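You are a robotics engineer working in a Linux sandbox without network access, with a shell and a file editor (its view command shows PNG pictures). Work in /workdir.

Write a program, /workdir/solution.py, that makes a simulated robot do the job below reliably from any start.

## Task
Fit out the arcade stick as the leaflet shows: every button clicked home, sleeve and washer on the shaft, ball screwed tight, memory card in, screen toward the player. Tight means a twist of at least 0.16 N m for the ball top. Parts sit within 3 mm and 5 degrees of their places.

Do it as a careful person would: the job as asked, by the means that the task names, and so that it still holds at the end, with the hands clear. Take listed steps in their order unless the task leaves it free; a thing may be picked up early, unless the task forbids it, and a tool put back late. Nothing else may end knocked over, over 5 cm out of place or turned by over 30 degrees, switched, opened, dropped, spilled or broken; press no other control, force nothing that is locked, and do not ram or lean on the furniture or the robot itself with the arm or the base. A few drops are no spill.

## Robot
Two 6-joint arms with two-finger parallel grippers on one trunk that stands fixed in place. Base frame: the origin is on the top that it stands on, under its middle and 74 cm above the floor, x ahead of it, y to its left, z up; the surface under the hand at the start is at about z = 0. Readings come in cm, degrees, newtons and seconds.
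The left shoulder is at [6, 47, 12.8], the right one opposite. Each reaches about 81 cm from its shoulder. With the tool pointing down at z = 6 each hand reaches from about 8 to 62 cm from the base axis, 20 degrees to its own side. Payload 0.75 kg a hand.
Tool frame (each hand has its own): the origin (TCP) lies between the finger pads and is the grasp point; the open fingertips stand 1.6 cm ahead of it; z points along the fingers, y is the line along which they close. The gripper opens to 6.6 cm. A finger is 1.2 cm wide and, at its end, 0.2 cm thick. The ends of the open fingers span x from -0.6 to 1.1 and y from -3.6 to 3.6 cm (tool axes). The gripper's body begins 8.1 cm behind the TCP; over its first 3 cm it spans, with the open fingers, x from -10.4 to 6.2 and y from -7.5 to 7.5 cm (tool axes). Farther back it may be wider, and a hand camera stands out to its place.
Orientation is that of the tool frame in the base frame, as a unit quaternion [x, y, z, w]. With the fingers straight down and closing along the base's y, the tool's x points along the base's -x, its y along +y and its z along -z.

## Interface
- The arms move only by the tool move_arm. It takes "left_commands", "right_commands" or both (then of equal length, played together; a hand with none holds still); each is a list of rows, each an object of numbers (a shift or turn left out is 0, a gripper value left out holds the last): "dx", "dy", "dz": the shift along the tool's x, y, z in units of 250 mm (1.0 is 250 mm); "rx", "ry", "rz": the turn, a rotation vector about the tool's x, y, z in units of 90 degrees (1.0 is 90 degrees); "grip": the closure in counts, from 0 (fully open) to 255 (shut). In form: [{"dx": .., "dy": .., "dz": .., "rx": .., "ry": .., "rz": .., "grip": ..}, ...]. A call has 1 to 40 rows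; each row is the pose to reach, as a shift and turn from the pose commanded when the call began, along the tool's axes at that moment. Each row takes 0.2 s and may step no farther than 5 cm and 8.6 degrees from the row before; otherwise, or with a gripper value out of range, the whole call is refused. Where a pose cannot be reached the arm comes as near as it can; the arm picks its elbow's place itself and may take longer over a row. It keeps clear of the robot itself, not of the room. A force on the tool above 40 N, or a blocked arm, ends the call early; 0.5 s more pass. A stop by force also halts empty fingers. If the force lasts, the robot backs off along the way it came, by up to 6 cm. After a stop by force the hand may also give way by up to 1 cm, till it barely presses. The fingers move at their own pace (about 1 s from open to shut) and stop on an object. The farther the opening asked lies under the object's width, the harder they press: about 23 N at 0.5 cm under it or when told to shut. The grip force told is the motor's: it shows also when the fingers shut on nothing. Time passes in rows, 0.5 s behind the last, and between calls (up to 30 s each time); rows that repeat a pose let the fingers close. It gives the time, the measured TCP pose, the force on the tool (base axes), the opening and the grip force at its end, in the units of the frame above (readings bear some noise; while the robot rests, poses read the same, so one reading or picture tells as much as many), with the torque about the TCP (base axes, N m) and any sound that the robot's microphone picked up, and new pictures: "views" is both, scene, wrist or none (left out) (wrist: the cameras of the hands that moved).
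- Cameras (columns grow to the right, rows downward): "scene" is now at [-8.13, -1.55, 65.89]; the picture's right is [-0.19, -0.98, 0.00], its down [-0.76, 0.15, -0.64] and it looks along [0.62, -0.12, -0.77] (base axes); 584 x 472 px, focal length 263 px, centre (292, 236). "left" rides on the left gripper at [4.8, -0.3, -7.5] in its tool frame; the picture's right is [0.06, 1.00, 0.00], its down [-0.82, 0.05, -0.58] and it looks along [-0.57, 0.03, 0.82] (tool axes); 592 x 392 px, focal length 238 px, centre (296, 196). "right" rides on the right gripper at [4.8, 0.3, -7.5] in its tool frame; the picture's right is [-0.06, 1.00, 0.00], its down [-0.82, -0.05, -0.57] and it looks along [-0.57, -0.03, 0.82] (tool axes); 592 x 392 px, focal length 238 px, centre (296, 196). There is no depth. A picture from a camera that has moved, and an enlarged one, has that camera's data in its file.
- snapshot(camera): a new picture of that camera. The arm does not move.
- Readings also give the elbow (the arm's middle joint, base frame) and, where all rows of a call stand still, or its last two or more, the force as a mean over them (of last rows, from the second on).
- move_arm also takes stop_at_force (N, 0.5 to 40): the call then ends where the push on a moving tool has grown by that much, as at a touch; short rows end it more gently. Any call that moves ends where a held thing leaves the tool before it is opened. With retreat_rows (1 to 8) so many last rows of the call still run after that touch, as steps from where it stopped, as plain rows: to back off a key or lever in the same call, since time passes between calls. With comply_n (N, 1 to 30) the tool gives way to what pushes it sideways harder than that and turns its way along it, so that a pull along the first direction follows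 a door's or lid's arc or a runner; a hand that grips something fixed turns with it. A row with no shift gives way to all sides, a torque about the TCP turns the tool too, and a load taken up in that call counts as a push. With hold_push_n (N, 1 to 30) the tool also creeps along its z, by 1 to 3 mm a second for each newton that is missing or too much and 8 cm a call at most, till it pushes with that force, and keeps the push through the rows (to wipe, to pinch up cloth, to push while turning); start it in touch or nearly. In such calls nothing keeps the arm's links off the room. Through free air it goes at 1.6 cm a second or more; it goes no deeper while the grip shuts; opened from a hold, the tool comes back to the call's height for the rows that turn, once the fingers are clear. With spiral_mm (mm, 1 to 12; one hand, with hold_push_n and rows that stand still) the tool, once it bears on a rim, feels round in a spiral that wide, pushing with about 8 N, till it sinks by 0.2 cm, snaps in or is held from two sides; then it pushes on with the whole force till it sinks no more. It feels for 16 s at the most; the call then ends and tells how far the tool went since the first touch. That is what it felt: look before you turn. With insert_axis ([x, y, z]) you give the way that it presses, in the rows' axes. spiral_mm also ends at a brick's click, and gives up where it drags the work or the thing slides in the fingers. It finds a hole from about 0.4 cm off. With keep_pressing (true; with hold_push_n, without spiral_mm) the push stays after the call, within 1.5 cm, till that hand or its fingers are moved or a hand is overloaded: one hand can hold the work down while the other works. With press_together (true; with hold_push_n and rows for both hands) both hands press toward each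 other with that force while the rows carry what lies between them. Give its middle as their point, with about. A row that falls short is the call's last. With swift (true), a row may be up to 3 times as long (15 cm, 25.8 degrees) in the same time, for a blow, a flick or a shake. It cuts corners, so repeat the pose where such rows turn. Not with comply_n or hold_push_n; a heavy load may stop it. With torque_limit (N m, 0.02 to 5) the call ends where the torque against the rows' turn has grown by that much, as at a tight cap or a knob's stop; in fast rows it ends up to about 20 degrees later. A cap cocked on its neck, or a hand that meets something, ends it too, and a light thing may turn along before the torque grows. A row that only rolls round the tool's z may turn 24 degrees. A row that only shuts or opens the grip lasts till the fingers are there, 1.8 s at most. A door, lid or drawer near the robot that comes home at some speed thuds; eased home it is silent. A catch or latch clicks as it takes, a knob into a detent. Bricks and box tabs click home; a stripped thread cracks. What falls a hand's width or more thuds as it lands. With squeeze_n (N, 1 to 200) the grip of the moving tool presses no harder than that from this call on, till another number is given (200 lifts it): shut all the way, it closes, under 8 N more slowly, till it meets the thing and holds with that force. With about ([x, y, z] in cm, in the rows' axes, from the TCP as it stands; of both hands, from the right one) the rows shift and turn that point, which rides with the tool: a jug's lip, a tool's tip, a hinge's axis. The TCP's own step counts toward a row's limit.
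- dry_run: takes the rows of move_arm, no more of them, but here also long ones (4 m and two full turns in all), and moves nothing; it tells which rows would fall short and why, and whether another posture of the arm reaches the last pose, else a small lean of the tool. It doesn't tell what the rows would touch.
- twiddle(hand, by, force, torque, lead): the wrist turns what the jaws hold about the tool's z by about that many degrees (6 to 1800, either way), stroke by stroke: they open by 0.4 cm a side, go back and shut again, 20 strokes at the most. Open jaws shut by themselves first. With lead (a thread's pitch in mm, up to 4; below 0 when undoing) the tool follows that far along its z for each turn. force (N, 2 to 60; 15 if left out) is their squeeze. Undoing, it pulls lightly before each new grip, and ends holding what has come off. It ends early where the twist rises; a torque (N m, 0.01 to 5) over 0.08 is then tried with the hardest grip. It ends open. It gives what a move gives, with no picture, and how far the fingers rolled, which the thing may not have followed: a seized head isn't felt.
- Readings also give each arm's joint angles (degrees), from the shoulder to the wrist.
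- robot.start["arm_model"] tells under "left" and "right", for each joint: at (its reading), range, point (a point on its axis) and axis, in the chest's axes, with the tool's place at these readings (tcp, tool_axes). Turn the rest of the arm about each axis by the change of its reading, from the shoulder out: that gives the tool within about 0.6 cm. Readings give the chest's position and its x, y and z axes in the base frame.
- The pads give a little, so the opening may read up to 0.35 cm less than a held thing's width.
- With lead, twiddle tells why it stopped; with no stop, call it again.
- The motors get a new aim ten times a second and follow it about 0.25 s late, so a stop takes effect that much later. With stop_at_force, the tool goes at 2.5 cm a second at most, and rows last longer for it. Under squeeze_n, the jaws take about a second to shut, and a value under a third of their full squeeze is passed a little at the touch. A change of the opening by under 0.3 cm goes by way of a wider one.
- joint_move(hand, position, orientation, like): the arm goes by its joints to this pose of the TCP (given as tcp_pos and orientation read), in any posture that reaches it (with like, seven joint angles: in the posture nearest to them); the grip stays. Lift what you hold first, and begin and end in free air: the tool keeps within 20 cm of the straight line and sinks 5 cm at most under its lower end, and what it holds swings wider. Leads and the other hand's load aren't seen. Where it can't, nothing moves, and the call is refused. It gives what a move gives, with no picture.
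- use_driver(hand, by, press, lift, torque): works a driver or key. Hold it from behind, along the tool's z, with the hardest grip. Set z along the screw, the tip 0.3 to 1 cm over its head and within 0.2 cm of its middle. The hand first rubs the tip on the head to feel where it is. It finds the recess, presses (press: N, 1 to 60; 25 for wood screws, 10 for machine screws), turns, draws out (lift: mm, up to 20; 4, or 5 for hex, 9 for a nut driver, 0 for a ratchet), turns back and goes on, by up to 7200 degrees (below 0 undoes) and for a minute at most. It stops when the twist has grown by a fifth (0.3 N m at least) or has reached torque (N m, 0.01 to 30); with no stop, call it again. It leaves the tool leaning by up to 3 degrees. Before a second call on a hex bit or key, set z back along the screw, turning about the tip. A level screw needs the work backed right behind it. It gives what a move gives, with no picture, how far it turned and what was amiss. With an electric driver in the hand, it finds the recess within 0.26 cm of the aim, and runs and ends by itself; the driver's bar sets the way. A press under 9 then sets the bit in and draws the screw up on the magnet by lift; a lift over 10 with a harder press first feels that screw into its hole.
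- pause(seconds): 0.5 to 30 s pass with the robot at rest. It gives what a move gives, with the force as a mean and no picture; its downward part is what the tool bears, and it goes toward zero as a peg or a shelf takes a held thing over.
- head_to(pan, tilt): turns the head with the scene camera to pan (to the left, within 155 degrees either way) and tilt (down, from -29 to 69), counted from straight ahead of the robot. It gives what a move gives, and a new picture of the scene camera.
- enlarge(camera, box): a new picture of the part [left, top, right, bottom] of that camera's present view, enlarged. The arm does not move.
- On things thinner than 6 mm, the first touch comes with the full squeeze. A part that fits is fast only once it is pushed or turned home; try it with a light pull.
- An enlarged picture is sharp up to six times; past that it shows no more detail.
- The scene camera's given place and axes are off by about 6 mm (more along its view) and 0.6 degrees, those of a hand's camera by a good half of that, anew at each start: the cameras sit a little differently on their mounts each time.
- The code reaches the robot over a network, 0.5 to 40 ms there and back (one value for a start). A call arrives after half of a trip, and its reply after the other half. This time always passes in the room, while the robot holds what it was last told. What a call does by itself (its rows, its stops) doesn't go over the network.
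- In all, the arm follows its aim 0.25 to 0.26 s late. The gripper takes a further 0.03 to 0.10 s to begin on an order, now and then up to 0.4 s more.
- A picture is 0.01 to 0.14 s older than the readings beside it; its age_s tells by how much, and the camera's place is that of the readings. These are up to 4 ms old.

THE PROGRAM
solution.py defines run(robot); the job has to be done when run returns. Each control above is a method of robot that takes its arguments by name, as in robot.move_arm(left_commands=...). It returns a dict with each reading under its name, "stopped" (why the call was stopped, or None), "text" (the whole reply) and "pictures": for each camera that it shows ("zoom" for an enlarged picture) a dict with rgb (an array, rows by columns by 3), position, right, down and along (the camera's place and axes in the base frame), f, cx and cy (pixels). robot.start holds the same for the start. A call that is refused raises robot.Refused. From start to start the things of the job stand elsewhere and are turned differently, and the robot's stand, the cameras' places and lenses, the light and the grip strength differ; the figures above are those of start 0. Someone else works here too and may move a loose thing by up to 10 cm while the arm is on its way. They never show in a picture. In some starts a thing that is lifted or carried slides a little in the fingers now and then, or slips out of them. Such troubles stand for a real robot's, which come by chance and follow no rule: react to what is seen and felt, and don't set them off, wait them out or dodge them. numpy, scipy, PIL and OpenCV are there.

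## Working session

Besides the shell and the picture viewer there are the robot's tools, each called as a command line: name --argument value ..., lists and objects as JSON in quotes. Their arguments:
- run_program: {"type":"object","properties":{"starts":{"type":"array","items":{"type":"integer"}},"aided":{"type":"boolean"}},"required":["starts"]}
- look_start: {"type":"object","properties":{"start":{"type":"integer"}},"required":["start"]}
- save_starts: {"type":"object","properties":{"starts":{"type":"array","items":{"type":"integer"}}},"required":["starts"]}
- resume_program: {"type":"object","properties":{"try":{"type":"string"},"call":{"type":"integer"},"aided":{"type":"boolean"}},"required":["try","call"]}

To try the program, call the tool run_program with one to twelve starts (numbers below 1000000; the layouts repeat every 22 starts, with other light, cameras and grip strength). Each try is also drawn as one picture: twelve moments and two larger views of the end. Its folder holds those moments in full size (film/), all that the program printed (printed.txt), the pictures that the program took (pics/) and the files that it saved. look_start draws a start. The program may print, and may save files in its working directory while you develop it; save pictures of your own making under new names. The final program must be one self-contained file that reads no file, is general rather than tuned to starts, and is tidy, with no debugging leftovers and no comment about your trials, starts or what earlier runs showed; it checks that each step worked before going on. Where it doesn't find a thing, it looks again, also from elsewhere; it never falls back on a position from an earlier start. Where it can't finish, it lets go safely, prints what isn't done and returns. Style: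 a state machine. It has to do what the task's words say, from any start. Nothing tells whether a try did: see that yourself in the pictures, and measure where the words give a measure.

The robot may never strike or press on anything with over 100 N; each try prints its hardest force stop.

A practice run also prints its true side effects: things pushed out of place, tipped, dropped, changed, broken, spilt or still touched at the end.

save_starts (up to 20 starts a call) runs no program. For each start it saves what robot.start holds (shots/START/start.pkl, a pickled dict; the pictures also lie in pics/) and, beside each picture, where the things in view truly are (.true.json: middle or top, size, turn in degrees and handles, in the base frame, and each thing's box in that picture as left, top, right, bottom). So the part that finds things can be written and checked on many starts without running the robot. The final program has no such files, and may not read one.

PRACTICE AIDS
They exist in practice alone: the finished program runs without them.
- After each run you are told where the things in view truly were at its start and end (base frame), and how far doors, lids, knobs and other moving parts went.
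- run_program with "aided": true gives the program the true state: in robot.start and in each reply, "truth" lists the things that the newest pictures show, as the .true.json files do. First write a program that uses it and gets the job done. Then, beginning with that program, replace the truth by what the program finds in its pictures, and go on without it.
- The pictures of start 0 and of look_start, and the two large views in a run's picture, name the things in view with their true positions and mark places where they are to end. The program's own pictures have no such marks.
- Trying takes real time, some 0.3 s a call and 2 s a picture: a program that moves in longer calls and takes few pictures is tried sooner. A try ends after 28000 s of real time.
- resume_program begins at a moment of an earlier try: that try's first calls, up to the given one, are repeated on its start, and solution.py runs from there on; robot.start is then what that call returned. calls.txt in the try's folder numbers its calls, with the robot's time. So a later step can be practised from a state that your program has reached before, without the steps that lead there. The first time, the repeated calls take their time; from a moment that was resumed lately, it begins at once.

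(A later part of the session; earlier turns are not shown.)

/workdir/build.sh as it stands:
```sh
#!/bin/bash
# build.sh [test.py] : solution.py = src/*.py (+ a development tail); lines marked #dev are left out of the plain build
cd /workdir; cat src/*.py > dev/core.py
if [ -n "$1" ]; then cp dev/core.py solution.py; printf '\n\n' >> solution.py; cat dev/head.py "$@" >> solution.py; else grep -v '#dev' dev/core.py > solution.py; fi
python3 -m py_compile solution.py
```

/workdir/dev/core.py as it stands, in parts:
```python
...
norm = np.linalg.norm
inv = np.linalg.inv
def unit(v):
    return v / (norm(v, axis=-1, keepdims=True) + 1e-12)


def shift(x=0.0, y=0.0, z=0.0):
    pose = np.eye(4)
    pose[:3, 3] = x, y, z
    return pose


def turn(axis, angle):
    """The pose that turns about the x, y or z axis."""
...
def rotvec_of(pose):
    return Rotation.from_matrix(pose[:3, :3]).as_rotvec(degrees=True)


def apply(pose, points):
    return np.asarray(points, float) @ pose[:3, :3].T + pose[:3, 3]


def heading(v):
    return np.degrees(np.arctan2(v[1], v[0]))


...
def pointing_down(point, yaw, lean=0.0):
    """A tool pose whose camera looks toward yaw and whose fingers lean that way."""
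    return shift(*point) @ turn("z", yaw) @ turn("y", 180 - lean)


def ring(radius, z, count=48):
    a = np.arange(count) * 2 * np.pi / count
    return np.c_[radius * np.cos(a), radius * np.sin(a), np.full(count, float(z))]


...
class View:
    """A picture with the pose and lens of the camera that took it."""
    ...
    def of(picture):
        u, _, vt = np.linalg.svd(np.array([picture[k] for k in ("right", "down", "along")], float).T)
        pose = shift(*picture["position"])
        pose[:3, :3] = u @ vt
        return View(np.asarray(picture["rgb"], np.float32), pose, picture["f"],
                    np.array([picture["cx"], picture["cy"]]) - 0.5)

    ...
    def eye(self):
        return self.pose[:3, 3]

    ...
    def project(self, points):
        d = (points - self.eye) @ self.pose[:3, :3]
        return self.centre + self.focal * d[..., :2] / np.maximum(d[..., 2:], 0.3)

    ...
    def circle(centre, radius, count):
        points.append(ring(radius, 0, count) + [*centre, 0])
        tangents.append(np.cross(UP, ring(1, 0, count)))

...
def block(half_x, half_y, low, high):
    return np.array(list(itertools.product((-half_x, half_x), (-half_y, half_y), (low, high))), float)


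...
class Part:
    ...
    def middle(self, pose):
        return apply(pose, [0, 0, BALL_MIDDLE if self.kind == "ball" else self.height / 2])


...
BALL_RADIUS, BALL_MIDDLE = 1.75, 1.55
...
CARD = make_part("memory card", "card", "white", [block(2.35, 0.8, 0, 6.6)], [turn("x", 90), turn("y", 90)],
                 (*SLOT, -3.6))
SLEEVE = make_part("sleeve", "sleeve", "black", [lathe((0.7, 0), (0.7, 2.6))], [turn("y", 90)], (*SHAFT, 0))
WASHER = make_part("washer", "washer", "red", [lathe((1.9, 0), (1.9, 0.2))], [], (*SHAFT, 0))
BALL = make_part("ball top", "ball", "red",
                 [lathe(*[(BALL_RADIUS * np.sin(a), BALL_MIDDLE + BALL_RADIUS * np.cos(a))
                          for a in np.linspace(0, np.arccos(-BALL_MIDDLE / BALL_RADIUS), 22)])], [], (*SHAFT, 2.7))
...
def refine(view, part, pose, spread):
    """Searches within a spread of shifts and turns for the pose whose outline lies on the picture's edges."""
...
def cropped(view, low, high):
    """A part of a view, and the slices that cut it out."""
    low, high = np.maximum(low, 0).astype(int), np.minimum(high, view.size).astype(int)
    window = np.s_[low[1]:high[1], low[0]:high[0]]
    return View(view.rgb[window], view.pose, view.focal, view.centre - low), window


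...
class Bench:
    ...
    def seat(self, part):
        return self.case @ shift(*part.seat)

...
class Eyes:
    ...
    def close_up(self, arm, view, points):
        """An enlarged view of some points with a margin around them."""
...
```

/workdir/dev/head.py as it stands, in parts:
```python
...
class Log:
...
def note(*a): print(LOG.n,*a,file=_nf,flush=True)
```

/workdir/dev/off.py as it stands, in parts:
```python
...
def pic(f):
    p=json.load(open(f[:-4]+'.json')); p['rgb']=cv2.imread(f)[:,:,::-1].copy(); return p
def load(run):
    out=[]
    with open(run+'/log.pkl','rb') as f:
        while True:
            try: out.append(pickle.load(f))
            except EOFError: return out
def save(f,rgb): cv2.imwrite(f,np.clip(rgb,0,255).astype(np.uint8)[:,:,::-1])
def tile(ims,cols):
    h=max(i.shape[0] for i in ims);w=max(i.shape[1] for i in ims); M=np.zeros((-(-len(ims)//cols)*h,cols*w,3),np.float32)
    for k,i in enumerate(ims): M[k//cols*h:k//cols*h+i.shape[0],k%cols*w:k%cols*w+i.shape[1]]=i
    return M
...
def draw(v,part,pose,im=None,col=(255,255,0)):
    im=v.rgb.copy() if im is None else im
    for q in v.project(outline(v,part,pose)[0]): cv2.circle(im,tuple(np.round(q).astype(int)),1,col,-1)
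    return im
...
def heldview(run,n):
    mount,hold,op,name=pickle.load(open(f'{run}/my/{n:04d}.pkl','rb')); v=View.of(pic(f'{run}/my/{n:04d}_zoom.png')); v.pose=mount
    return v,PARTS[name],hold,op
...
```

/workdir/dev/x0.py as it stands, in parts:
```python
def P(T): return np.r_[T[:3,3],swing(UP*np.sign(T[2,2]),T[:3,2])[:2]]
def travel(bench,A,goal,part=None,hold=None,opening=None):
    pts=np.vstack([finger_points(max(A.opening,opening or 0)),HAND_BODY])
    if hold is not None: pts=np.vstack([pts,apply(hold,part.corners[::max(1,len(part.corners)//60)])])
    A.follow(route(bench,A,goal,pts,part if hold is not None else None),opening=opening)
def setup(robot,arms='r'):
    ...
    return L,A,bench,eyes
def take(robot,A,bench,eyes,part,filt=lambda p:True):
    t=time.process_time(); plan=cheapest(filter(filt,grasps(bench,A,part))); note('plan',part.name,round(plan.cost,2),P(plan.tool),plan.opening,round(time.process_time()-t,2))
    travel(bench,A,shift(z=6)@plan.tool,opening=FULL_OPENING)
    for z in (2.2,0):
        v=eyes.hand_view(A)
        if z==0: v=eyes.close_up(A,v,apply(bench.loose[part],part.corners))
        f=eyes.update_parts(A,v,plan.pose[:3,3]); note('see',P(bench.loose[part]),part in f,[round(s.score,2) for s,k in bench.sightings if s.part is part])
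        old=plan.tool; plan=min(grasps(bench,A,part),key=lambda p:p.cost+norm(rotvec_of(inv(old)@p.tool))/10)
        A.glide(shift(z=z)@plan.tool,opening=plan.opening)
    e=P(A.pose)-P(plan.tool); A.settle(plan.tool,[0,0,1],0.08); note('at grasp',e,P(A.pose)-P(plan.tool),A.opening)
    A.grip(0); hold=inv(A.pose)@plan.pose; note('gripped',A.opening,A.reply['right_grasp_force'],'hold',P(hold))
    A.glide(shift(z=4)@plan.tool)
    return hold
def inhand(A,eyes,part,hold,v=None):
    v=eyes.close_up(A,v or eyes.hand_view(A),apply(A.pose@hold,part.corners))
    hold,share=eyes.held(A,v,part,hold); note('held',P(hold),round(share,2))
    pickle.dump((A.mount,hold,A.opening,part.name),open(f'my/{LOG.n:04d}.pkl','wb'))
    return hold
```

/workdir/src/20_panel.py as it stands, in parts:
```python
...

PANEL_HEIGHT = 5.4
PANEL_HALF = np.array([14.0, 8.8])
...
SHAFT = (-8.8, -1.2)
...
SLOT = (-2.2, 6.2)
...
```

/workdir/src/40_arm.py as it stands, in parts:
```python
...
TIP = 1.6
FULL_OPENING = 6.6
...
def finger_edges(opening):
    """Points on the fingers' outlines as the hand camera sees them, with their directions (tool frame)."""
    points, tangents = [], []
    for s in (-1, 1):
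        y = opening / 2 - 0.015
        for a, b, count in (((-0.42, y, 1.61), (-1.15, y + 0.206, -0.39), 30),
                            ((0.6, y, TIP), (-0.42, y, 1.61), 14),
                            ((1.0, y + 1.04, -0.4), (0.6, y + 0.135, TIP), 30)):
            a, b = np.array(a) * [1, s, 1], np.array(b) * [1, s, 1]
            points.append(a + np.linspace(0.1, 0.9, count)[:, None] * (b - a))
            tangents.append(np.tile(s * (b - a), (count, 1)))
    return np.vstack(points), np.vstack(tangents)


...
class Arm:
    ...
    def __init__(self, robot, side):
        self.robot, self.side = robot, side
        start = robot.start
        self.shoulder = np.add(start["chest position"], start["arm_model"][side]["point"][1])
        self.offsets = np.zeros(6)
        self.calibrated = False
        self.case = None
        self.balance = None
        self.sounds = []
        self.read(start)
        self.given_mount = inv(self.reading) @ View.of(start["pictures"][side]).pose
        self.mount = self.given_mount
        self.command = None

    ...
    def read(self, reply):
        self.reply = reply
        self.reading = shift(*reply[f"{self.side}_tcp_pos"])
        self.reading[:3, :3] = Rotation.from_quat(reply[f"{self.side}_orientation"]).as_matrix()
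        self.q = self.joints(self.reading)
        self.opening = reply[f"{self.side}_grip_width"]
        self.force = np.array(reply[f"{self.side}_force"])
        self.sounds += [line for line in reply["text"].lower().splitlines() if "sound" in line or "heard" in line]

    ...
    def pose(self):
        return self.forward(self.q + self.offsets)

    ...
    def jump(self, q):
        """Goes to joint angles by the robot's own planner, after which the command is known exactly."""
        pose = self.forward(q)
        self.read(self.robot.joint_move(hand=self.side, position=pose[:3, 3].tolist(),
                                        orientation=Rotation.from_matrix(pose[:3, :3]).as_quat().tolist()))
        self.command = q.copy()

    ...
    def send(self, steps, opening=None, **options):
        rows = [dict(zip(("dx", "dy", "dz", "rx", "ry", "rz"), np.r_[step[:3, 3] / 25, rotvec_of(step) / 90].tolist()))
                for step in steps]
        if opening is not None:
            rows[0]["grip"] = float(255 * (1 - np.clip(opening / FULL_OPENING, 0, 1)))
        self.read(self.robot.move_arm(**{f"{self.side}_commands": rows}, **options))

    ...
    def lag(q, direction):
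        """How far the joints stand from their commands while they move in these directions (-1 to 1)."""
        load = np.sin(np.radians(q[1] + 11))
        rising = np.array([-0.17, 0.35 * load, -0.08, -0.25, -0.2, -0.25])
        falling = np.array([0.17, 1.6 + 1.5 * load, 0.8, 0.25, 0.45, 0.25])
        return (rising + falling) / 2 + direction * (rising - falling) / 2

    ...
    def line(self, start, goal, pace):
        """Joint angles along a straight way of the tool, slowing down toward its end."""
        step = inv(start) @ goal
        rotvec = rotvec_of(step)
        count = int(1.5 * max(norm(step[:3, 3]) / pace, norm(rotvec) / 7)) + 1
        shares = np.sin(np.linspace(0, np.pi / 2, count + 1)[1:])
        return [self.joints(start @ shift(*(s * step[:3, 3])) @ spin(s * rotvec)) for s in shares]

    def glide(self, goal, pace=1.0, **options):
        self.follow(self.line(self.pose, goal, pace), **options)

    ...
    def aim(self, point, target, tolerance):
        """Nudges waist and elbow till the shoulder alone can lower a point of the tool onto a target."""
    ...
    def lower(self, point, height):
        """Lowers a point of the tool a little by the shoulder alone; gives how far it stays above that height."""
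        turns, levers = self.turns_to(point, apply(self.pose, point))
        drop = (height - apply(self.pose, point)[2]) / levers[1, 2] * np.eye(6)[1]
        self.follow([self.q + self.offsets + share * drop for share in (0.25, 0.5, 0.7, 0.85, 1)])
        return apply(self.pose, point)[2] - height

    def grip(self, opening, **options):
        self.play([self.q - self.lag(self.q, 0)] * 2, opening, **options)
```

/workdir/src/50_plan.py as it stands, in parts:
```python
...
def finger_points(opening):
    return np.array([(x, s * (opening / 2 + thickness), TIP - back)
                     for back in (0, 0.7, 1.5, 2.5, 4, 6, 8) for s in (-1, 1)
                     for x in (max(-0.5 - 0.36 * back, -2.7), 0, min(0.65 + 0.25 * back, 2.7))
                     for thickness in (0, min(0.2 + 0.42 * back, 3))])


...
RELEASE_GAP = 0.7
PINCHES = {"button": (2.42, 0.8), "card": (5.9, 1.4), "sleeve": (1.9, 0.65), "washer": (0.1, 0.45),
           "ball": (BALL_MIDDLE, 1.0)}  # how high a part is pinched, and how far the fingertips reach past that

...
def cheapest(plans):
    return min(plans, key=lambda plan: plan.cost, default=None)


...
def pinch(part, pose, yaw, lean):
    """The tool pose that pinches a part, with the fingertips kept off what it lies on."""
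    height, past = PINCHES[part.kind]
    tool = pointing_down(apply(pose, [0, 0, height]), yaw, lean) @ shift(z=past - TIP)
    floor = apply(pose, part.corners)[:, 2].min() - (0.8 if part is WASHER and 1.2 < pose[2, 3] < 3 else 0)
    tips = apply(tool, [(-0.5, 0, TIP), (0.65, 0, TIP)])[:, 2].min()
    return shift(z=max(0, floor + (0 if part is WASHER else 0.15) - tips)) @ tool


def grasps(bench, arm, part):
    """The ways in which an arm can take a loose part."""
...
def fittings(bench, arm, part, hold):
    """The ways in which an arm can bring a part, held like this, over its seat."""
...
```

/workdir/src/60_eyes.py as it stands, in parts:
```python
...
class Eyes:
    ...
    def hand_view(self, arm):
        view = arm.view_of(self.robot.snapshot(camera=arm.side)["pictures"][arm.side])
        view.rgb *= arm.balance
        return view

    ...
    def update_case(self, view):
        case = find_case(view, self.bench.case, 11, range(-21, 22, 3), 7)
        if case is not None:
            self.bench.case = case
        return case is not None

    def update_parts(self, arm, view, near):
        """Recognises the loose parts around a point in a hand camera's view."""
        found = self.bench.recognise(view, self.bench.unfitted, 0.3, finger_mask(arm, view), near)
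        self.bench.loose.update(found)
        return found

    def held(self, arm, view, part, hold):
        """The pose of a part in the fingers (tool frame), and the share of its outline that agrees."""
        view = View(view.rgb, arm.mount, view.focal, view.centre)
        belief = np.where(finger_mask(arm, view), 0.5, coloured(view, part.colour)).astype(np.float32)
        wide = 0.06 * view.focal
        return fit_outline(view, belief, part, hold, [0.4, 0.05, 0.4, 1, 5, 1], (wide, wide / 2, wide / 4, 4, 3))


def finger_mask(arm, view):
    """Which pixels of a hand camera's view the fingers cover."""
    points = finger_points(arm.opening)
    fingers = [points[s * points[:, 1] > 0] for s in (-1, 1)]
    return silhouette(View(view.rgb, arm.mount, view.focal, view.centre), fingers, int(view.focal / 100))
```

```bash
cd /workdir && python3 - <<'E'
s=open('src/40_arm.py').read()
a=s.index("        for a, b, count in (((-0.42"); b=s.index("            a, b = np.array(a)")
s=s[:a]+'''        for a, b, count in (((-0.2, y, 1.47), (-0.93, y + 0.206, -0.53), 30),
                            ((0.82, y, 1.46), (-0.2, y, 1.47), 14),
                            ((1.22, y + 1.04, -0.54), (0.82, y + 0.135, 1.46), 30)):
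'''+s[b:]
s=s.replace('''        self.sounds += [line for line in reply["text"].lower().splitlines() if "sound" in line or "heard" in line]''','''        self.sounds += "".join(line for line in reply["text"].splitlines() if line.startswith("heard"))''').replace("self.sounds = []",'self.sounds = ""')
open('src/40_arm.py','w').write(s)
s=open('src/50_plan.py').read()
s=s.replace("(max(-0.5 - 0.36 * back, -2.7), 0, min(0.65 + 0.25 * back, 2.7))","(max(-0.3 - 0.36 * back, -2.7), 0.3, min(0.9 + 0.22 * back, 2.7))")
s=s.replace("@ shift(z=past - TIP)","@ shift(0 if part is BALL else -0.25, 0, past - TIP)").replace("[(-0.5, 0, TIP), (0.65, 0, TIP)]","[(-0.3, 0, TIP), (0.9, 0, TIP)]")
s=s.replace('"button": (2.42, 0.8), "card": (5.9, 1.4), "sleeve": (1.9, 0.65), "washer": (0.1, 0.45)','"button": (2.42, 0.9), "card": (5.9, 1.4), "sleeve": (1.9, 0.8), "washer": (0.1, 0.55)').replace("(BALL_MIDDLE, 1.0)","(BALL_MIDDLE, 1.1)")
open('src/50_plan.py','w').write(s)
s=open('src/60_eyes.py').read()
a=s.index("        view = View(view.rgb, arm.mount, view.focal, view.centre)\n        belief"); b=s.index("def finger_mask")
s=s[:a]+'''        turns = [0.01] * 3 if part is BALL else [1, 5, 1]
        return refine(View(view.rgb, arm.mount, view.focal, view.centre), part, hold, [0.35, 0.06, 0.35, *turns])


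'''+s[b:]
open('src/60_eyes.py','w').write(s)
s=open('dev/x0.py').read()
a=s.index("def take("); b=s.index("def inhand")
s=s[:a]+'''def take(robot,A,bench,eyes,part,filt=lambda p:True):
    plan=cheapest(filter(filt,grasps(bench,A,part))); note('plan',part.name,round(plan.cost,2),P(plan.tool))
    travel(bench,A,shift(z=6)@plan.tool,opening=FULL_OPENING)
    for z in (2.2,0.4):
        v=eyes.hand_view(A)
        if z>1: eyes.update_parts(A,v,plan.pose[:3,3])
        bench.loose[part],share=refine(v,part,bench.loose[part],[0.2,0.2,0.25,0.01,0.01,3]); note('see',P(bench.loose[part])[:3],round(share,2))
        old=plan.tool; plan=min(grasps(bench,A,part),key=lambda p:p.cost+norm(rotvec_of(inv(old)@p.tool))/10)
        A.glide(shift(z=z)@plan.tool,opening=plan.opening)
    A.aim([0,0,0],plan.tool[:3,3],0.08); A.lower([0,0,0],plan.tool[2,3]); e=P(A.pose)-P(plan.tool)
    A.grip(0); hold=inv(A.pose)@plan.pose; note('gripped',e,A.opening,'hold',P(hold))
    A.glide(shift(z=4)@plan.tool)
    return hold
def txt(A): return ' | '.join(l for l in A.reply['text'].splitlines() if not l.startswith(('left_','right_','chest','head ','clock','right joints','left joints','truth')))
def tru(A,part): return [(t['centre'],t['yaw'],t.get('tilt')) for t in A.reply.get('truth',[]) if part.name in t['name']]
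'''+s[b:]
open('dev/x0.py','w').write(s)
E
cat > dev/t5.py <<'E'
def run(robot):
    robot=Log(robot); L,A,bench,eyes=setup(robot); off=0.2*(robot.start['head pan, tilt'][0]<-22)
    for part in (CARD,SLEEVE,WASHER,BALL):
        if part is CARD:
            y=[t['yaw'] for t in robot.start['truth'] if 'card' in t['name']][0]
            if np.cos(np.radians(heading(bench.loose[CARD][:,0])-y))<0: bench.loose[CARD]=bench.loose[CARD]@turn('z',180)
        g=cheapest(grasps(bench,A,part))
        if g is None or part is BALL and g.tool[2,2]>-0.999: continue
        hold=take(robot,A,bench,eyes,part); del bench.loose[part]
        plan=cheapest(fittings(bench,A,part,hold))
        yaw=heading((inv(bench.case)@plan.pose)[:,0]); entry={CARD:0,SLEEVE:2.7,WASHER:2.6,BALL:3.5}[part]; top=0 if part is CARD else 3.5
        goal=lambda z:bench.case@shift(*part.seat[:2],z)@turn('z',yaw)@inv(hold)
        at=lambda:P(inv(bench.case@shift(*part.seat[:2]))@A.pose@hold)
        travel(bench,A,goal(top+2.5),part,hold); v=eyes.hand_view(A); eyes.update_case(v); hold=eyes.held(A,v,part,hold)[0]; A.glide(goal(top+0.45))
        v=eyes.hand_view(A); eyes.update_case(v); hold=inhand(A,eyes,part,hold,v)
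        if entry<top: A.glide(goal(entry+0.4),0.3)
        A.aim(hold[:3,3],apply(goal(entry),hold[:3,3])+[off,0,0],0.035); note('aimed',off,at(),tru(A,part))
        short=A.lower(hold[:3,3],apply(goal(entry-0.5),hold[:3,3])[2]); note('lowered',at(),A.force,txt(A),tru(A,part))
        if short>0.3:
            A.send([np.eye(4)]*2,hold_push_n=8,spiral_mm=4,insert_axis=(-hold[:3,2]).tolist()); note('spiral',at(),A.force,A.reply['clock'],txt(A),tru(A,part)); A.command=A.q-A.lag(A.q,np.array([0,1,1,0,0,0]))
            hold=inhand(A,eyes,part,hold)
        if part is BALL:
            for k in range(4):
                A.read(robot.twiddle(hand='right',by=1800,force=25,torque=0.25,lead=1.0)); note('twiddle',at(),A.reply['clock'],txt(A),tru(A,part)); eyes.hand_view(A)
            A.command=A.q-A.lag(A.q,0)
        else:
            try:
                for z in {CARD:(-1,-2,-2.5,-3,-3.3,-3.6,-3.9,-4.2),SLEEVE:(1.5,0.3),WASHER:(1.5,0.8)}[part]:
                    A.glide(goal(z),0.4); note('down',z,at(),A.force,txt(A),tru(A,part))
                    if A.force[2]>20: break
            except Blocked as e: note(e); A.command=A.q.copy()
            A.grip(plan.opening)
        A.glide(shift(z=5)@A.pose); A.jump(A.command); eyes.hand_view(A); note('done',tru(A,part)); bench.fitted.append(part)
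E
./build.sh dev/x0.py dev/t5.py
```

```text
(no output)
```

run_program --starts '[5,7,1]' --aided true

```text
start 5: the program crashed; ended at 86 s after 50 calls; force stops 0; side effects: none; picture: runs/014_start5/film.png
truly, at the start (base frame, cm): arcade stick case middle [27.8, -13.4, 4.5], turned -89.0 degrees; shaft sleeve middle [8.6, -18.0, 1.3], turned -26.0 degrees; dust washer middle [23.5, 10.6, 1.9], turned -94.0 degrees; memory card middle [38.1, 9.7, 3.3], turned -110.0 degrees; large red button middle [13.1, -30.5, 1.5], turned 118.0 degrees; large yellow button middle [29.9, -32.2, 1.5], turned -99.0 degrees; large green button middle [25.8, -46.8, 1.5], turned -52.0 degrees; large blue button middle [53.7, -43.9, 1.5], turned -171.0 degrees; large white button middle [40.0, -36.1, 1.5], turned 150.0 degrees; large purple button middle [13.5, -11.0, 1.5], turned 54.0 degrees; small orange button middle [25.0, -38.8, 1.5], turned 1.0 degrees; small pink button middle [40.8, -17.1, 1.5], turned -130.0 degrees; ball top middle [11.2, 2.7, 1.6], turned -14.0 degrees; leaflet middle [59.2, 53.0, 13.3], turned -90.0 degrees; red scrap tray middle [36.3, 34.0, 1.3], turned -90.0 degrees; new fan middle [23.3, 35.5, 2.8], turned -90.0 degrees
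truly, at the end (base frame, cm): arcade stick case middle [27.8, -13.3, 4.5], turned -89.0 degrees; shaft sleeve middle [8.6, -18.0, 1.3], turned -26.0 degrees; dust washer middle [23.5, 10.6, 1.9], turned -94.0 degrees; memory card middle [34.0, -11.6, 6.9], turned 91.0 degrees; large red button middle [13.1, -30.5, 1.5], turned 118.0 degrees; large yellow button middle [29.9, -32.2, 1.5], turned -99.0 degrees; large green button middle [25.8, -46.8, 1.5], turned -52.0 degrees; large blue button middle [53.7, -43.9, 1.5], turned -171.0 degrees; large white button middle [40.0, -36.1, 1.5], turned 150.0 degrees; large purple button middle [13.5, -11.0, 1.5], turned 54.0 degrees; small orange button middle [25.0, -38.8, 1.5], turned 1.0 degrees; small pink button middle [40.8, -17.1, 1.5], turned -130.0 degrees; ball top middle [11.2, 2.7, 1.6], turned -14.0 degrees; leaflet middle [57.4, -10.2, 13.3], turned -87.0 degrees; new fan middle [23.3, 35.5, 2.8], turned -90.0 degrees; fan holder middle [23.3, 35.5, 0.9], turned -90.0 degrees
Traceback (most recent call last):
  File "solution.py", line 1222, in run
    A.glide(shift(z=5)@A.pose); A.jump(A.command); eyes.hand_view(A); note('done',tru(A,part)); bench.fitted.append(part)
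                                ~~~~~~^^^^^^^^^^^
  File "solution.py", line 757, in jump
    self.read(self.robot.joint_move(hand=self.side, position=pose[:3, 3].tolist(),
              ~~~~~~~~~~~~~~~~~~~~~^^^^^^^^^^^^^^^^^^^^^^^^^^^^^^^^^^^^^^^^^^^^^^^
  File "solution.py", line 1145, in call
    r=getattr(s._r,name)(**kw)
Refused: it found no way there; nothing moved

start 7: the program ran to its end; ended at 179 s after 108 calls; force stops 0; side effects: none; picture: runs/014_start7/film.png
truly, at the start (base frame, cm): arcade stick case middle [27.9, -13.1, 4.5], turned -91.0 degrees; shaft sleeve middle [37.6, 7.8, 1.3], turned 62.0 degrees; dust washer middle [22.1, 10.2, 1.9], turned -95.0 degrees; memory card middle [5.6, -8.4, 3.3], turned -109.0 degrees; large red button middle [18.3, -37.8, 1.5], turned 8.0 degrees; large yellow button middle [30.6, -31.8, 1.5], turned 65.0 degrees; large green button middle [44.0, -32.6, 1.5], turned -86.0 degrees; large blue button middle [42.3, -26.1, 1.5], turned -7.0 degrees; large white button middle [44.2, -18.2, 1.5], turned 87.0 degrees; large purple button middle [38.4, -34.6, 1.5], turned -1.0 degrees; small orange button middle [44.3, -13.1, 1.5], turned 111.0 degrees; small pink button middle [27.7, -43.5, 1.5], turned 45.0 degrees; ball top middle [36.9, 13.8, 1.6], turned 13.0 degrees; peg holder middle [22.1, 10.2, 1.2], turned -95.0 degrees; leaflet middle [58.7, -11.0, 13.3], turned -92.0 degrees; new fan middle [23.3, 35.5, 2.8], turned -90.0 degrees
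truly, at the end (base frame, cm): arcade stick case middle [27.9, -13.1, 4.5], turned -91.0 degrees; shaft sleeve middle [26.8, -4.3, 6.6], turned -11.0 degrees; dust washer middle [26.9, -4.5, 7.7], turned 159.0 degrees; memory card middle [32.0, -8.7, 6.1], turned -2.0 degrees; large red button middle [18.3, -37.8, 1.5], turned 8.0 degrees; large yellow button middle [30.6, -31.8, 1.5], turned 65.0 degrees; large purple button middle [38.4, -34.6, 1.5], turned -1.0 degrees; small orange button middle [44.3, -13.1, 1.5], turned 111.0 degrees; small pink button middle [27.7, -43.5, 1.5], turned 45.0 degrees; ball top middle [36.9, 13.8, 1.6], turned 13.0 degrees; peg holder middle [22.1, 10.2, 1.2], turned -95.0 degrees; new fan middle [23.3, 35.5, 2.8], turned -90.0 degrees; fan holder middle [23.3, 35.5, 0.9], turned -90.0 degrees; red scrap tray middle [36.3, 34.0, 1.3], turned -90.0 degrees; leaflet middle [58.7, -11.0, 13.3], turned -92.0 degrees; leaflet middle [59.1, 53.0, 13.3], turned -90.0 degrees

start 1: the program ran to its end; ended at 173 s after 107 calls; force stops 0; side effects: none; picture: runs/014_start1/film.png
truly, at the start (base frame, cm): arcade stick case middle [29.2, -13.5, 4.5], turned -89.0 degrees; shaft sleeve middle [22.8, 15.9, 1.3], turned -179.0 degrees; dust washer middle [25.4, 4.8, 1.9], turned -90.0 degrees; memory card middle [43.6, -5.8, 3.3], turned 135.0 degrees; large red button middle [44.8, -15.6, 1.5], turned -73.0 degrees; large yellow button middle [15.3, -30.3, 1.5], turned 115.0 degrees; large green button middle [35.8, -46.3, 1.5], turned 92.0 degrees; large blue button middle [16.2, -2.1, 1.5], turned -87.0 degrees; large white button middle [42.2, -27.9, 1.5], turned -176.0 degrees; large purple button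 middle [16.3, -16.6, 1.5], turned 75.0 degrees; small orange button middle [39.5, -34.1, 1.5], turned 125.0 degrees; small pink button middle [2.0, -33.5, 1.5], turned 80.0 degrees; ball top middle [42.8, 0.7, 1.6], turned -175.0 degrees; peg holder middle [25.4, 4.8, 1.2], turned -90.0 degrees; leaflet middle [59.2, -14.0, 13.3], turned -90.0 degrees; new fan middle [23.3, 35.5, 2.8], turned -90.0 degrees
truly, at the end (base frame, cm): arcade stick case middle [29.2, -13.5, 4.5], turned -89.0 degrees; shaft sleeve middle [27.9, -4.7, 6.6], turned 119.0 degrees; dust washer middle [27.9, -4.7, 5.4], turned -164.0 degrees; memory card middle [33.0, -11.2, 6.1], turned -89.0 degrees; large yellow button middle [15.3, -30.3, 1.5], turned 115.0 degrees; large green button middle [35.8, -46.3, 1.5], turned 92.0 degrees; large blue button middle [16.2, -2.1, 1.5], turned -87.0 degrees; large white button middle [42.2, -27.9, 1.5], turned -176.0 degrees; large purple button middle [16.3, -16.6, 1.5], turned 75.0 degrees; small orange button middle [39.5, -34.1, 1.5], turned 125.0 degrees; small pink button middle [2.0, -33.5, 1.5], turned 80.0 degrees; ball top middle [42.8, 0.7, 1.6], turned -175.0 degrees; peg holder middle [25.4, 4.8, 1.2], turned -90.0 degrees; new fan middle [23.3, 35.5, 2.8], turned -90.0 degrees; fan holder middle [23.3, 35.5, 0.9], turned -90.0 degrees; red scrap tray middle [36.3, 34.0, 1.3], turned -90.0 degrees
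```

```bash
cd /workdir && for s in 5 7 1; do echo == $s; grep -v "survey\|calib" runs/014_start$s/notes.txt; done
```

```text
== 5
13 plan memory card 2.54 [ 38.45  10.22   6.1   31.78 -14.67]
15 see [37.94 10.54 -0.23] 0.44
17 see [37.8  10.35  0.09] 0.58
20 gripped [ 0.03 -0.05 -0.02 -0.32 -0.  ] 1.48 hold [ 3.55  0.1   5.05 -0.31 34.72]
27 held [ 3.64 -0.    4.91 -0.03 34.79] 0.8
35 aimed 0.0 [-0.    0.03 -0.13 -0.44  0.86] [([33.8, -10.9, 8.5], 91.0, 2)]
36 lowered [-0.05  0.07 -0.15 -0.36  0.93] [ 0.  -3.   2.6]  [([33.9, -10.8, 8.5], 91.0, 2)]
37 spiral [ 0.17  0.12 -0.68  0.15  0.91] [1.3 2.9 4.5] 61.2 the right tool went since the first touch: [0.02, -0.25, -0.5] | stopped in row 2 (right hand): it sank and bears again, or is held from two sides; the commanded pose is now the measured one [([33.9, -10.8, 8.2], 91.0, 11)]
39 held [ 4.16 -0.01  4.22 -0.07 44.19] 0.73
40 down -1 [-0.24  0.11 -0.07  0.5   1.16] [-0.3 -0.9 -0.5]  [([33.9, -10.7, 8.6], 92.0, 2)]
41 down -2 [ 0.02  0.22 -0.65  0.79  0.72] [-3.7 -6.3  1. ]  [([34.0, -10.7, 8.2], 91.0, 11)]
42 down -2.5 [ 0.13  0.24 -0.81  0.98  0.63] [-3.2 -5.6  7. ]  [([34.0, -10.8, 8.2], 91.0, 14)]
43 down -3 [ 0.23  0.28 -1.03  0.95  0.46] [ -5.4 -10.    9.7]  [([34.0, -10.8, 8.0], 91.0, 17)]
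44 down -3.3 [ 0.15  0.28 -1.16  0.85  0.71] [-7.1 -9.7  4.8]  [([34.0, -10.7, 8.0], 91.0, 20)]
45 down -3.6 [ 0.23  0.26 -1.5   0.78  0.79] [ -6.3 -11.    4.2]  [([34.0, -10.8, 7.9], 91.0, 26)]
46 down -3.9 [ 0.36  0.27 -1.74  0.88  0.53] [ -7.3 -14.9   9.8]  [([34.0, -10.9, 7.8], 91.0, 30)]
47 down -4.2 [ 0.32  0.3  -1.84  0.73  0.38] [-6.3 -9.6 16. ]  [([34.0, -10.8, 7.8], 91.0, 31)]
== 7
13 plan memory card 1.52 [ 5.94 -8.45  5.91  3.19  9.48]
15 see [ 5.27 -8.25  0.1 ] 0.83
17 see [ 5.29 -8.22  0.07] 0.86
22 gripped [-0.01 -0.06  0.11 -0.38 -0.2 ] 4.58 hold [-0.75  0.09  6.13 -0.28 -9.71]
29 held [-0.77  0.01  6.21 -0.38 -9.41] 0.97
34 aimed 0.2 [-0.07  0.24  0.43 -0.2   0.28] [([34.6, -11.1, 9.3], 88.0, 1)]
35 lowered [-0.08  0.21 -0.29 -0.55 -0.31] [ 0.5 -0.1  0. ]  [([34.6, -11.0, 8.6], 88.0, 1)]
36 down -1 [-0.15  0.22 -0.27  0.97  0.86] [0.2 0.3 6.7]  [([34.5, -11.0, 8.6], 89.0, 1)]
37 down -2 [-0.37  0.34 -0.29  1.43  1.55] [-2.3 -3.3 18.8]  [([34.6, -10.9, 8.6], 89.0, 2)]
38 down -2.5 [-0.46  0.4  -0.3   1.79  2.12] [-3.8 -4.6 17.4]  [([34.7, -10.8, 8.6], 89.0, 2)]
39 down -3 [-0.76  0.61 -0.42  2.25  2.92] [-0.6 -2.3 14.8]  [([34.8, -10.7, 8.6], 89.0, 1)]
40 down -3.3 [-0.84  0.73 -0.45  2.61  3.02] [-1.4 -1.2 25.8]  [([34.9, -10.6, 8.6], 89.0, 1)]
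44 done [([34.9, -10.6, 8.6], 89.0, 0)]
44 plan sleeve 2.09 [ 37.74   7.94   2.7   17.32 -10.  ]
46 see [37.22  7.98 -0.18] 0.98
48 see [37.23  8.03  0.04] 0.94
54 gripped [ 0.02 -0.13 -0.31  0.34 -0.6 ] 1.28 hold [ 0.68  0.12  2.33 -0.38 20.38]
60 held [ 0.65 -0.01  2.27 -0.08 21.53] 0.86
69 aimed 0.2 [-0.02  0.13  2.85 -0.23  0.59] [([26.9, -4.4, 9.4], 2.0, 1)]
70 lowered [-0.05  0.07  2.32 -0.34  0.18] [ 0.  -1.2 -0.3]  [([26.8, -4.4, 8.9], 2.0, 1)]
71 down 1.5 [-0.1   0.05  1.41 -0.08  0.2 ] [ 1.2  1.4 -0.9]  [([26.8, -4.3, 8.0], 2.0, 1)]
72 down 0.3 [-0.05  0.1   0.25  0.2   0.22] [ 1.9  1.4 -1.7]  [([26.9, -4.4, 6.9], 3.0, 2)]
76 done [([26.8, -4.4, 6.6], 3.0, 0)]
76 plan washer 3.0 [22.29 10.46  3.    9.66 -2.59]
78 see [21.74 10.36  2.16] 0.94
80 see [21.74 10.36  2.1 ] 0.89
83 gripped [-0.05  0.02  0.09 -0.39  0.02] 3.63 hold [ 0.3  -0.02  1.26 -0.18  9.72]
89 held [ 0.17 -0.01  1.32 -0.08  8.83] 0.84
98 aimed 0.2 [-0.04  0.28  2.67 -0.1   0.36] [([27.1, -4.3, 8.1], -171.0, 1)]
99 lowered [-0.07  0.29  2.61 -0.1   0.36] [-0.9 -3.4  0.2]  [([27.1, -4.3, 8.0], -171.0, 1)]
100 spiral [-0.16  0.14  2.14  1.69  0.85] [  3.6 -13.8  14.3] 170.4 the right tool went since the first touch: [-0.24, -0.1, -0.44] [([26.9, -4.2, 7.6], -167.0, 35)]
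102 held [-0.58 -0.07  1.28 -0.5  15.6 ] 0.3
103 down 1.5 [-0.15  0.79  2.42  1.03  1.01] [  8.4 -13.3  10.2]  [([26.9, -4.2, 7.6], -167.0, 28)]
104 down 0.8 [-0.2   0.75  2.16  1.03  1.07] [  7.4 -15.8  17.6]  [([26.8, -4.2, 7.6], -165.0, 25)]
108 done [([26.9, -4.5, 7.7], 159.0, 47)]
== 1
13 plan memory card 0.75 [44.52 -4.76  6.13  7.45 -6.67]
15 see [43.38 -5.53 -0.24] 0.7
17 see [43.37 -5.45 -0.15] 0.72
21 gripped [ 0.04 -0.    0.07 -0.59  0.25] 4.58 hold [ 1.25  0.02  6.1  -0.14  9.3 ]
27 held [ 1.13  0.02  6.13 -0.26  9.  ] 0.72
34 aimed 0.2 [ 0.03  0.18 -0.12  0.73 -0.05] [([35.7, -11.4, 8.7], -89.0, 1)]
35 lowered [ 0.02  0.22 -0.23  0.73  0.07] [-0.6  1.   2.2]  [([35.7, -11.4, 8.6], -89.0, 1)]
36 down -1 [-0.02  0.25 -0.25  0.96  0.51] [1.8 1.3 8.7]  [([35.7, -11.4, 8.6], -89.0, 2)]
37 down -2 [-0.18  0.25 -0.3   1.31  1.17] [-2.  -2.6 13.2]  [([35.7, -11.3, 8.6], -89.0, 2)]
38 down -2.5 [-0.28  0.28 -0.33  1.55  1.73] [-2.3 -2.  18.1]  [([35.7, -11.2, 8.6], -89.0, 2)]
39 down -3 [-0.4   0.41 -0.35  1.89  2.09] [-1.3 -3.  21.1]  [([35.8, -11.2, 8.6], -89.0, 2)]
43 done [([33.0, -11.2, 6.1], -89.0, 90)]
43 plan sleeve 2.34 [22.87 16.41  2.69 33.81 -9.06]
45 see [22.39 16.46 -0.15] 0.77
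47 see [22.32 16.37  0.03] 0.97
50 gripped [-0.07 -0.06 -0.43 -0.6   0.69] 1.22 hold [ 1.06 -0.09  2.09  0.67 34.23]
56 held [ 0.98  0.    2.01 -0.06 33.53] 0.89
61 aimed 0.2 [-0.03  0.19  2.9  -0.4   0.43] [([28.0, -4.7, 9.5], 98.0, 1)]
62 lowered [-0.03  0.05  2.11 -0.8  -0.23] [ 0.2 -1.4 -0.4]  [([27.9, -4.7, 8.7], 98.0, 1)]
63 down 1.5 [-0.05 -0.01  1.5  -0.12  0.27] [0.4 0.4 0.2]  [([27.8, -4.7, 8.1], 98.0, 1)]
64 down 0.3 [-0.07  0.04  0.29 -0.27 -0.05] [ 0.4  2.3 -0.3]  [([27.9, -4.7, 6.9], 98.0, 1)]
68 done [([27.9, -4.7, 6.6], 100.0, 0)]
68 plan washer 1.68 [25.82  5.84  3.05  0.   -0.  ]
70 see [25.03  5.06  2.09] 0.97
72 see [25.02  5.14  2.01] 0.88
82 gripped [-0.04 -0.03 -0.22 -0.72  0.16] 3.57 hold [ 0.23 -0.03  0.89  0.06 -0.66]
88 held [ 0.14  0.    1.    0.01 -0.74] 0.88
97 aimed 0.2 [-0.01  0.23  2.77  0.24  0.68] [([28.1, -4.7, 8.1], -165.0, 1)]
98 lowered [-0.06  0.23  2.62  0.01  0.58] [-0.6 -0.7  1.6]  [([28.1, -4.7, 8.0], -165.0, 1)]
99 spiral [ 0.01  0.13  0.66 -0.33  1.17] [0.7 0.  7.2] 164.9 the right tool went since the first touch: [-0.14, -0.17, -1.97] | stopped in row 2 (right hand): it sank and bears again, or is held from two sides; the commanded pose is now the measured one [([28.0, -4.7, 6.0], -165.0, 1)]
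101 held [ 0.16  0.    0.95  0.05 -0.27] 0.81
102 down 1.5 [-0.11  0.05  2.48  0.58  1.1 ] [-0.4 -0.1 -0.6]  [([27.9, -4.6, 7.8], -165.0, 1)]
103 down 0.8 [-0.14  0.05  1.57  0.46  1.11] [ 0.1 -1.5 -0.6]  [([27.9, -4.6, 6.9], -164.0, 1)]
107 done [([27.9, -4.7, 5.4], -164.0, 0)]
```

```bash
cd /workdir && cat > /tmp/a.py <<'E'
from off import *
ims=[]
for r,n in (('runs/014_start7',29),('runs/014_start5',27),('runs/014_start1',27)):
    v,part,hold,op=heldview(r,n)
    k=2; V=View(cv2.resize(v.rgb,None,fx=k,fy=k,interpolation=cv2.INTER_CUBIC),v.pose,v.focal*k,(v.centre+.5)*k-.5)
    im=draw(V,part,hold)*1.3; p=V.project(apply(hold,part.corners)); lo=np.maximum(p.min(0)-25,0).astype(int); hi=(p.max(0)+25).astype(int); ims.append(im[lo[1]:hi[1],lo[0]:hi[0]])
h=max(i.shape[0] for i in ims[:2]); save('/tmp/m1.png',np.hstack([np.pad(i,((0,h-i.shape[0]),(0,0),(0,0))) for i in ims[:2]]))
E
./py /tmp/a.py
```

```text
(no output)
```

View /tmp/m1.png

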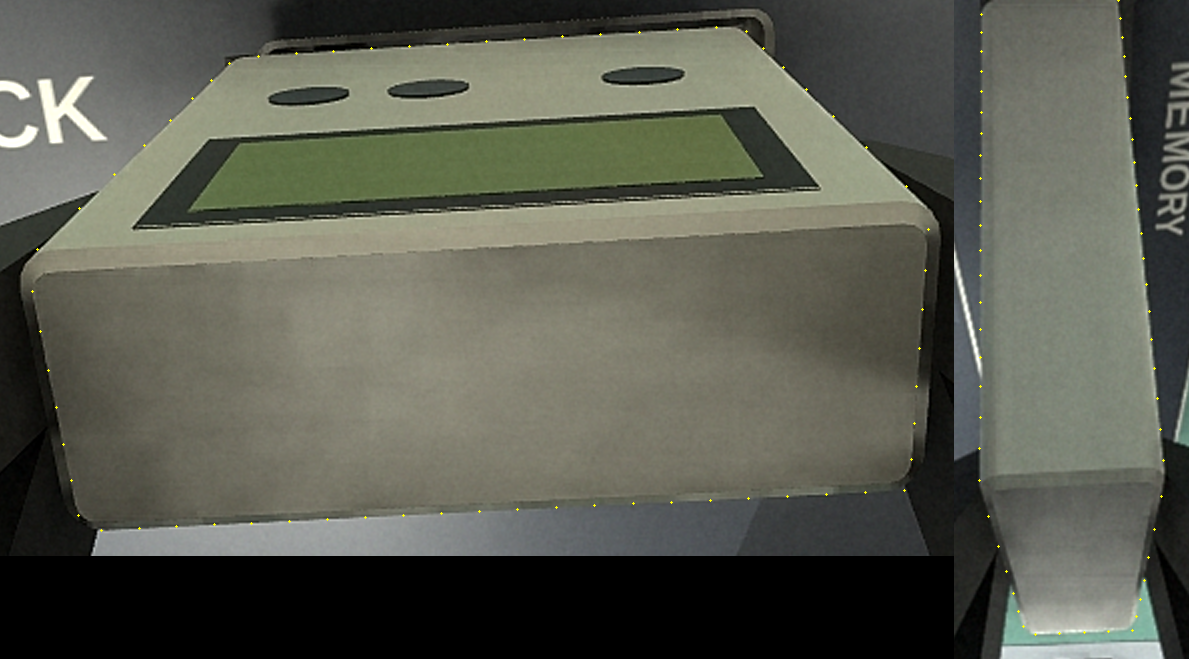

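```bash
cd /workdir && ls runs/014_start1/my runs/006_start10/my | grep png | tr '\n' ' '; cat > /tmp/a.py <<'E'
from off import *
ims=[]
for r,ns in (('runs/014_start1',(43,53,68,85)),('runs/014_start7',(44,57,76)),('runs/014_start5',(15,))):
    L={n:x for n,_,_,x in load(r)}
    for n in ns:
        f=f'{r}/my/{n:04d}_right.png'
        if not os.path.exists(f): continue
        v=View.of(pic(f)); t=[t for t in L[n]['truth'] if 'card' in t['name']]
        if t: p=v.project(np.array(t[0]['centre'])); ims.append(cv2.resize(cropped(v,p-70,p+70)[0].rgb,None,fx=2,fy=2,interpolation=cv2.INTER_CUBIC)*1.3)
save('/tmp/m1.png',tile(ims,4))
E
./py /tmp/a.py
```

```text
0000_left.png 0000_right.png 0000_scene.png 0002_left.png 0003_zoom.png 0004_left.png 0005_zoom.png 0006_left.png 0007_zoom.png 0008_left.png 0009_zoom.png 0012_left.png 0013_zoom.png 0016_left.png 0017_zoom.png 0020_left.png 0021_zoom.png 0025_right.png 0026_zoom.png 0029_right.png 0030_zoom.png 0033_left.png 0034_zoom.png 0036_left.png 0037_zoom.png 0000_left.png 0000_right.png 0000_scene.png 0003_scene.png 0004_zoom.png 0005_zoom.png 0006_zoom.png 0007_zoom.png 0009_right.png 0011_right.png 0013_right.png 0015_right.png 0017_right.png 0024_right.png 0026_right.png 0027_zoom.png 0043_right.png 0045_right.png 0047_right.png 0053_right.png 0055_right.png 0056_zoom.png 0068_right.png 0070_right.png 0072_right.png 0085_right.png 0087_right.png 0088_zoom.png 0100_right.png 0101_zoom.png 0107_right.png 
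```

View /tmp/m1.png

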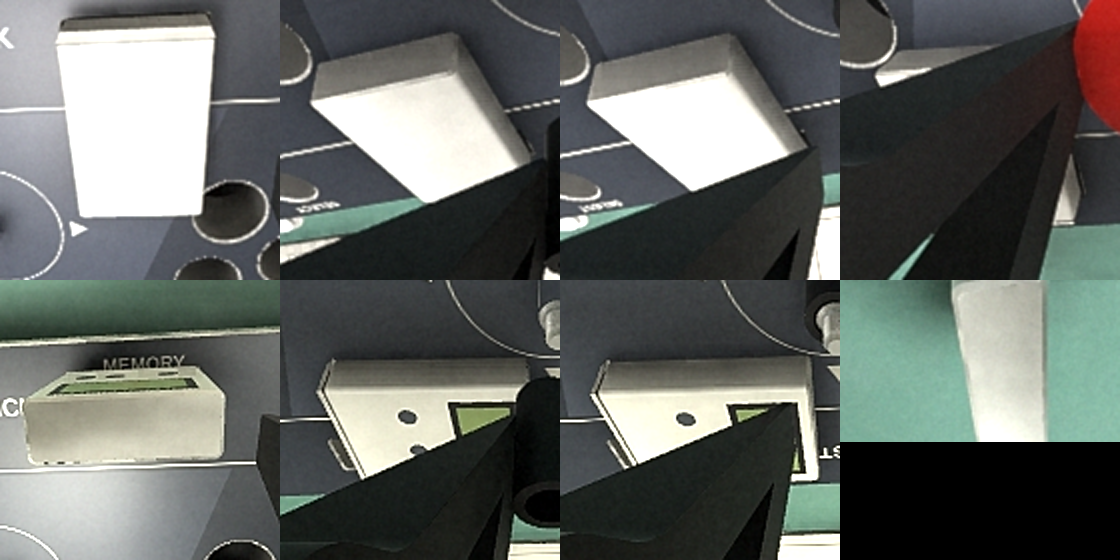

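```bash
cd /workdir && sed -i 's/^PANEL_HEIGHT = 5.4/PANEL_HEIGHT = 5.3/' src/20_panel.py && cat > dev/t6.py <<'E'
def run(robot):
    robot=Log(robot); L,A,bench,eyes=setup(robot,'lr')
    def shot(arm,target,yaw,lean,dist,size,dz=0):
        T=pointing_down((0,0,0),yaw,lean); C=T@arm.mount; d=unit(np.r_[C[:2,2],dz]); T=shift(*(target-d*dist-C[:3,3]))@T
        T[2,3]=max(T[2,3],3.2); travel(bench,arm,T); v=eyes.hand_view(arm)
        if arm is A: eyes.update_case(v)
        z=eyes.close_up(arm,v,target+block(size,size,-size,size)); pickle.dump((z,bench.case),open(f'my/{LOG.n:04d}_v.pkl','wb'))
    c=CARD.middle(bench.loose[CARD])
    shot(L,c,4,45,15,2.6,-0.1); shot(L,c,-45,45,15,2.6,-0.1)
    travel(bench,L,pointing_down((30,44,26),0))
    shot(A,apply(bench.case,[*SHAFT,1.8]),45,42,13,1.5,-0.2); shot(A,apply(bench.case,[*SLOT,0]),90,-20,12,1.5,-8)
E
./build.sh dev/x0.py dev/t6.py
```

```text
(no output)
```

run_program --starts '[0]' --aided true

```text
start 0: the program crashed; ended at 49 s after 23 calls; force stops 0; side effects: none; picture: runs/015_start0/film.png
truly, at the start (base frame, cm): arcade stick case middle [26.4, -18.9, 4.5], turned 179.0 degrees; shaft sleeve middle [36.0, 13.1, 1.3], turned -81.0 degrees; dust washer middle [25.0, -3.0, 1.9], turned -89.0 degrees; memory card middle [33.3, 17.3, 3.3], turned 4.0 degrees; large red button middle [43.9, -41.3, 1.5], turned -6.0 degrees; large yellow button middle [48.3, -21.7, 1.5], turned 59.0 degrees; large green button middle [36.5, -37.3, 1.5], turned -29.0 degrees; large blue button middle [41.8, -3.7, 1.5], turned 20.0 degrees; large white button middle [47.4, -31.8, 1.5], turned -69.0 degrees; large purple button middle [16.5, -38.0, 1.5], turned -53.0 degrees; small orange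 button middle [37.5, 1.7, 1.5], turned 71.0 degrees; small pink button middle [47.1, -8.2, 1.5], turned -80.0 degrees; ball top middle [47.7, -1.9, 1.6], turned 18.0 degrees; red scrap tray middle [41.3, 34.0, 1.3], turned -90.0 degrees; new fan middle [28.3, 35.5, 2.8], turned -90.0 degrees; fan holder middle [28.3, 35.5, 0.9], turned -90.0 degrees
truly, at the end (base frame, cm): arcade stick case middle [26.4, -18.9, 4.5], turned 179.0 degrees; shaft sleeve middle [36.0, 13.1, 1.3], turned -81.0 degrees; dust washer middle [25.0, -3.0, 1.9], turned -89.0 degrees; memory card middle [33.3, 17.3, 3.3], turned 4.0 degrees; large yellow button middle [48.3, -21.7, 1.5], turned 59.0 degrees; large green button middle [36.5, -37.3, 1.5], turned -29.0 degrees; large blue button middle [41.8, -3.7, 1.5], turned 20.0 degrees; large white button middle [47.4, -31.8, 1.5], turned -69.0 degrees; large purple button middle [16.5, -38.0, 1.5], turned -53.0 degrees; small orange button middle [37.5, 1.7, 1.5], turned 71.0 degrees; small pink button middle [47.1, -8.2, 1.5], turned -80.0 degrees; ball top middle [47.7, -1.9, 1.6], turned 18.0 degrees; new fan middle [28.3, 35.5, 2.8], turned -90.0 degrees; fan holder middle [28.3, 35.5, 0.9], turned -90.0 degrees; peg holder middle [25.0, -3.0, 1.2], turned -89.0 degrees; red scrap tray middle [41.3, 34.0, 1.3], turned -90.0 degrees
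Traceback (most recent call last):
  File "solution.py", line 1198, in run
    shot(L,c,4,45,15,2.6,-0.1); shot(L,c,-45,45,15,2.6,-0.1)
    ~~~~^^^^^^^^^^^^^^^^^^^^^^
  File "solution.py", line 1196, in shot
    z=eyes.close_up(arm,v,target+block(size,size,-size,size)); pickle.dump((z,bench.case),open(f'my/{LOG.n:04d}_v.pkl','wb'))
                                                               ~~~~~~~~~~~^^^^^^^^^^^^^^^^^^^^^^^^^^^^^^^^^^^^^^^^^^^^^^^^^^^
_pickle.PicklingError: Can't pickle <class '<run_path>.View'>: import of module '<run_path>' failed
```

```bash
cd /workdir && rm /tmp/m1.png; grep calib runs/015_start0/notes.txt; cat > /tmp/a.py <<'E'
from off import *
ims=[]
for k,f in enumerate(sorted(glob.glob('runs/015_start0/my/*_v.pkl'))):
    import __main__; __main__.View=View
    class U(pickle.Unpickler):
        def find_class(s,m,n): return View if n=='View' else super().find_class(m,n)
    v,case=U(open(f,'rb')).load(); im=v.rgb*1.2
    if k==2:
        for r,z in ((.45,0),(.45,2.7),(.3,3.5)):
            for q in v.project(apply(case@shift(*SHAFT),ring(r,z,16))): cv2.circle(im,tuple(q.round().astype(int)),0,(255,0,0))
    if k==3:
        for q in v.project(apply(case@shift(*SLOT),block(2.35,.8,0,0))): cv2.circle(im,tuple(q.round().astype(int)),1,(255,0,0))
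    ims.append(im)
save('/tmp/m1.png',tile(ims,2))
E
./py /tmp/a.py
```

```text
13 calib left [-0.18 -0.22 -0.12  0.05 -1.86  0.17  0.02 -0.02  0.   -0.22  0.29 -0.04  0.08  0.03] mount [ 4.93 -0.5  -7.  ] res [0.71 2.96 0.19 0.33 0.67 1.47]
20 calib right [-0.5   0.6  -0.36  0.42  1.95  0.03 -0.06  0.06  0.    0.89  0.23 -0.03 -0.02 -0.07] mount [ 4.81  0.76 -7.77] res [0.01 0.03 0.01 0.03 0.06 0.01]Traceback (most recent call last):
  File "/tmp/a.py", line 7, in <module>
    v,case=U(open(f,'rb')).load(); im=v.rgb*1.2
           ~~~~~~~~~~~~~~~~~~~~^^
EOFError: Ran out of input
```

```bash
cd /workdir && sed -i 's/pickle.dump((z,bench.case)/pickle.dump((vars(z),bench.case)/' dev/t6.py && ./build.sh dev/x0.py dev/t6.py && sed -i "s/v,case=U(open(f,'rb')).load();/v,case=pickle.load(open(f,'rb')); v=View(**v);/" /tmp/a.py
```

```text
(no output)
```

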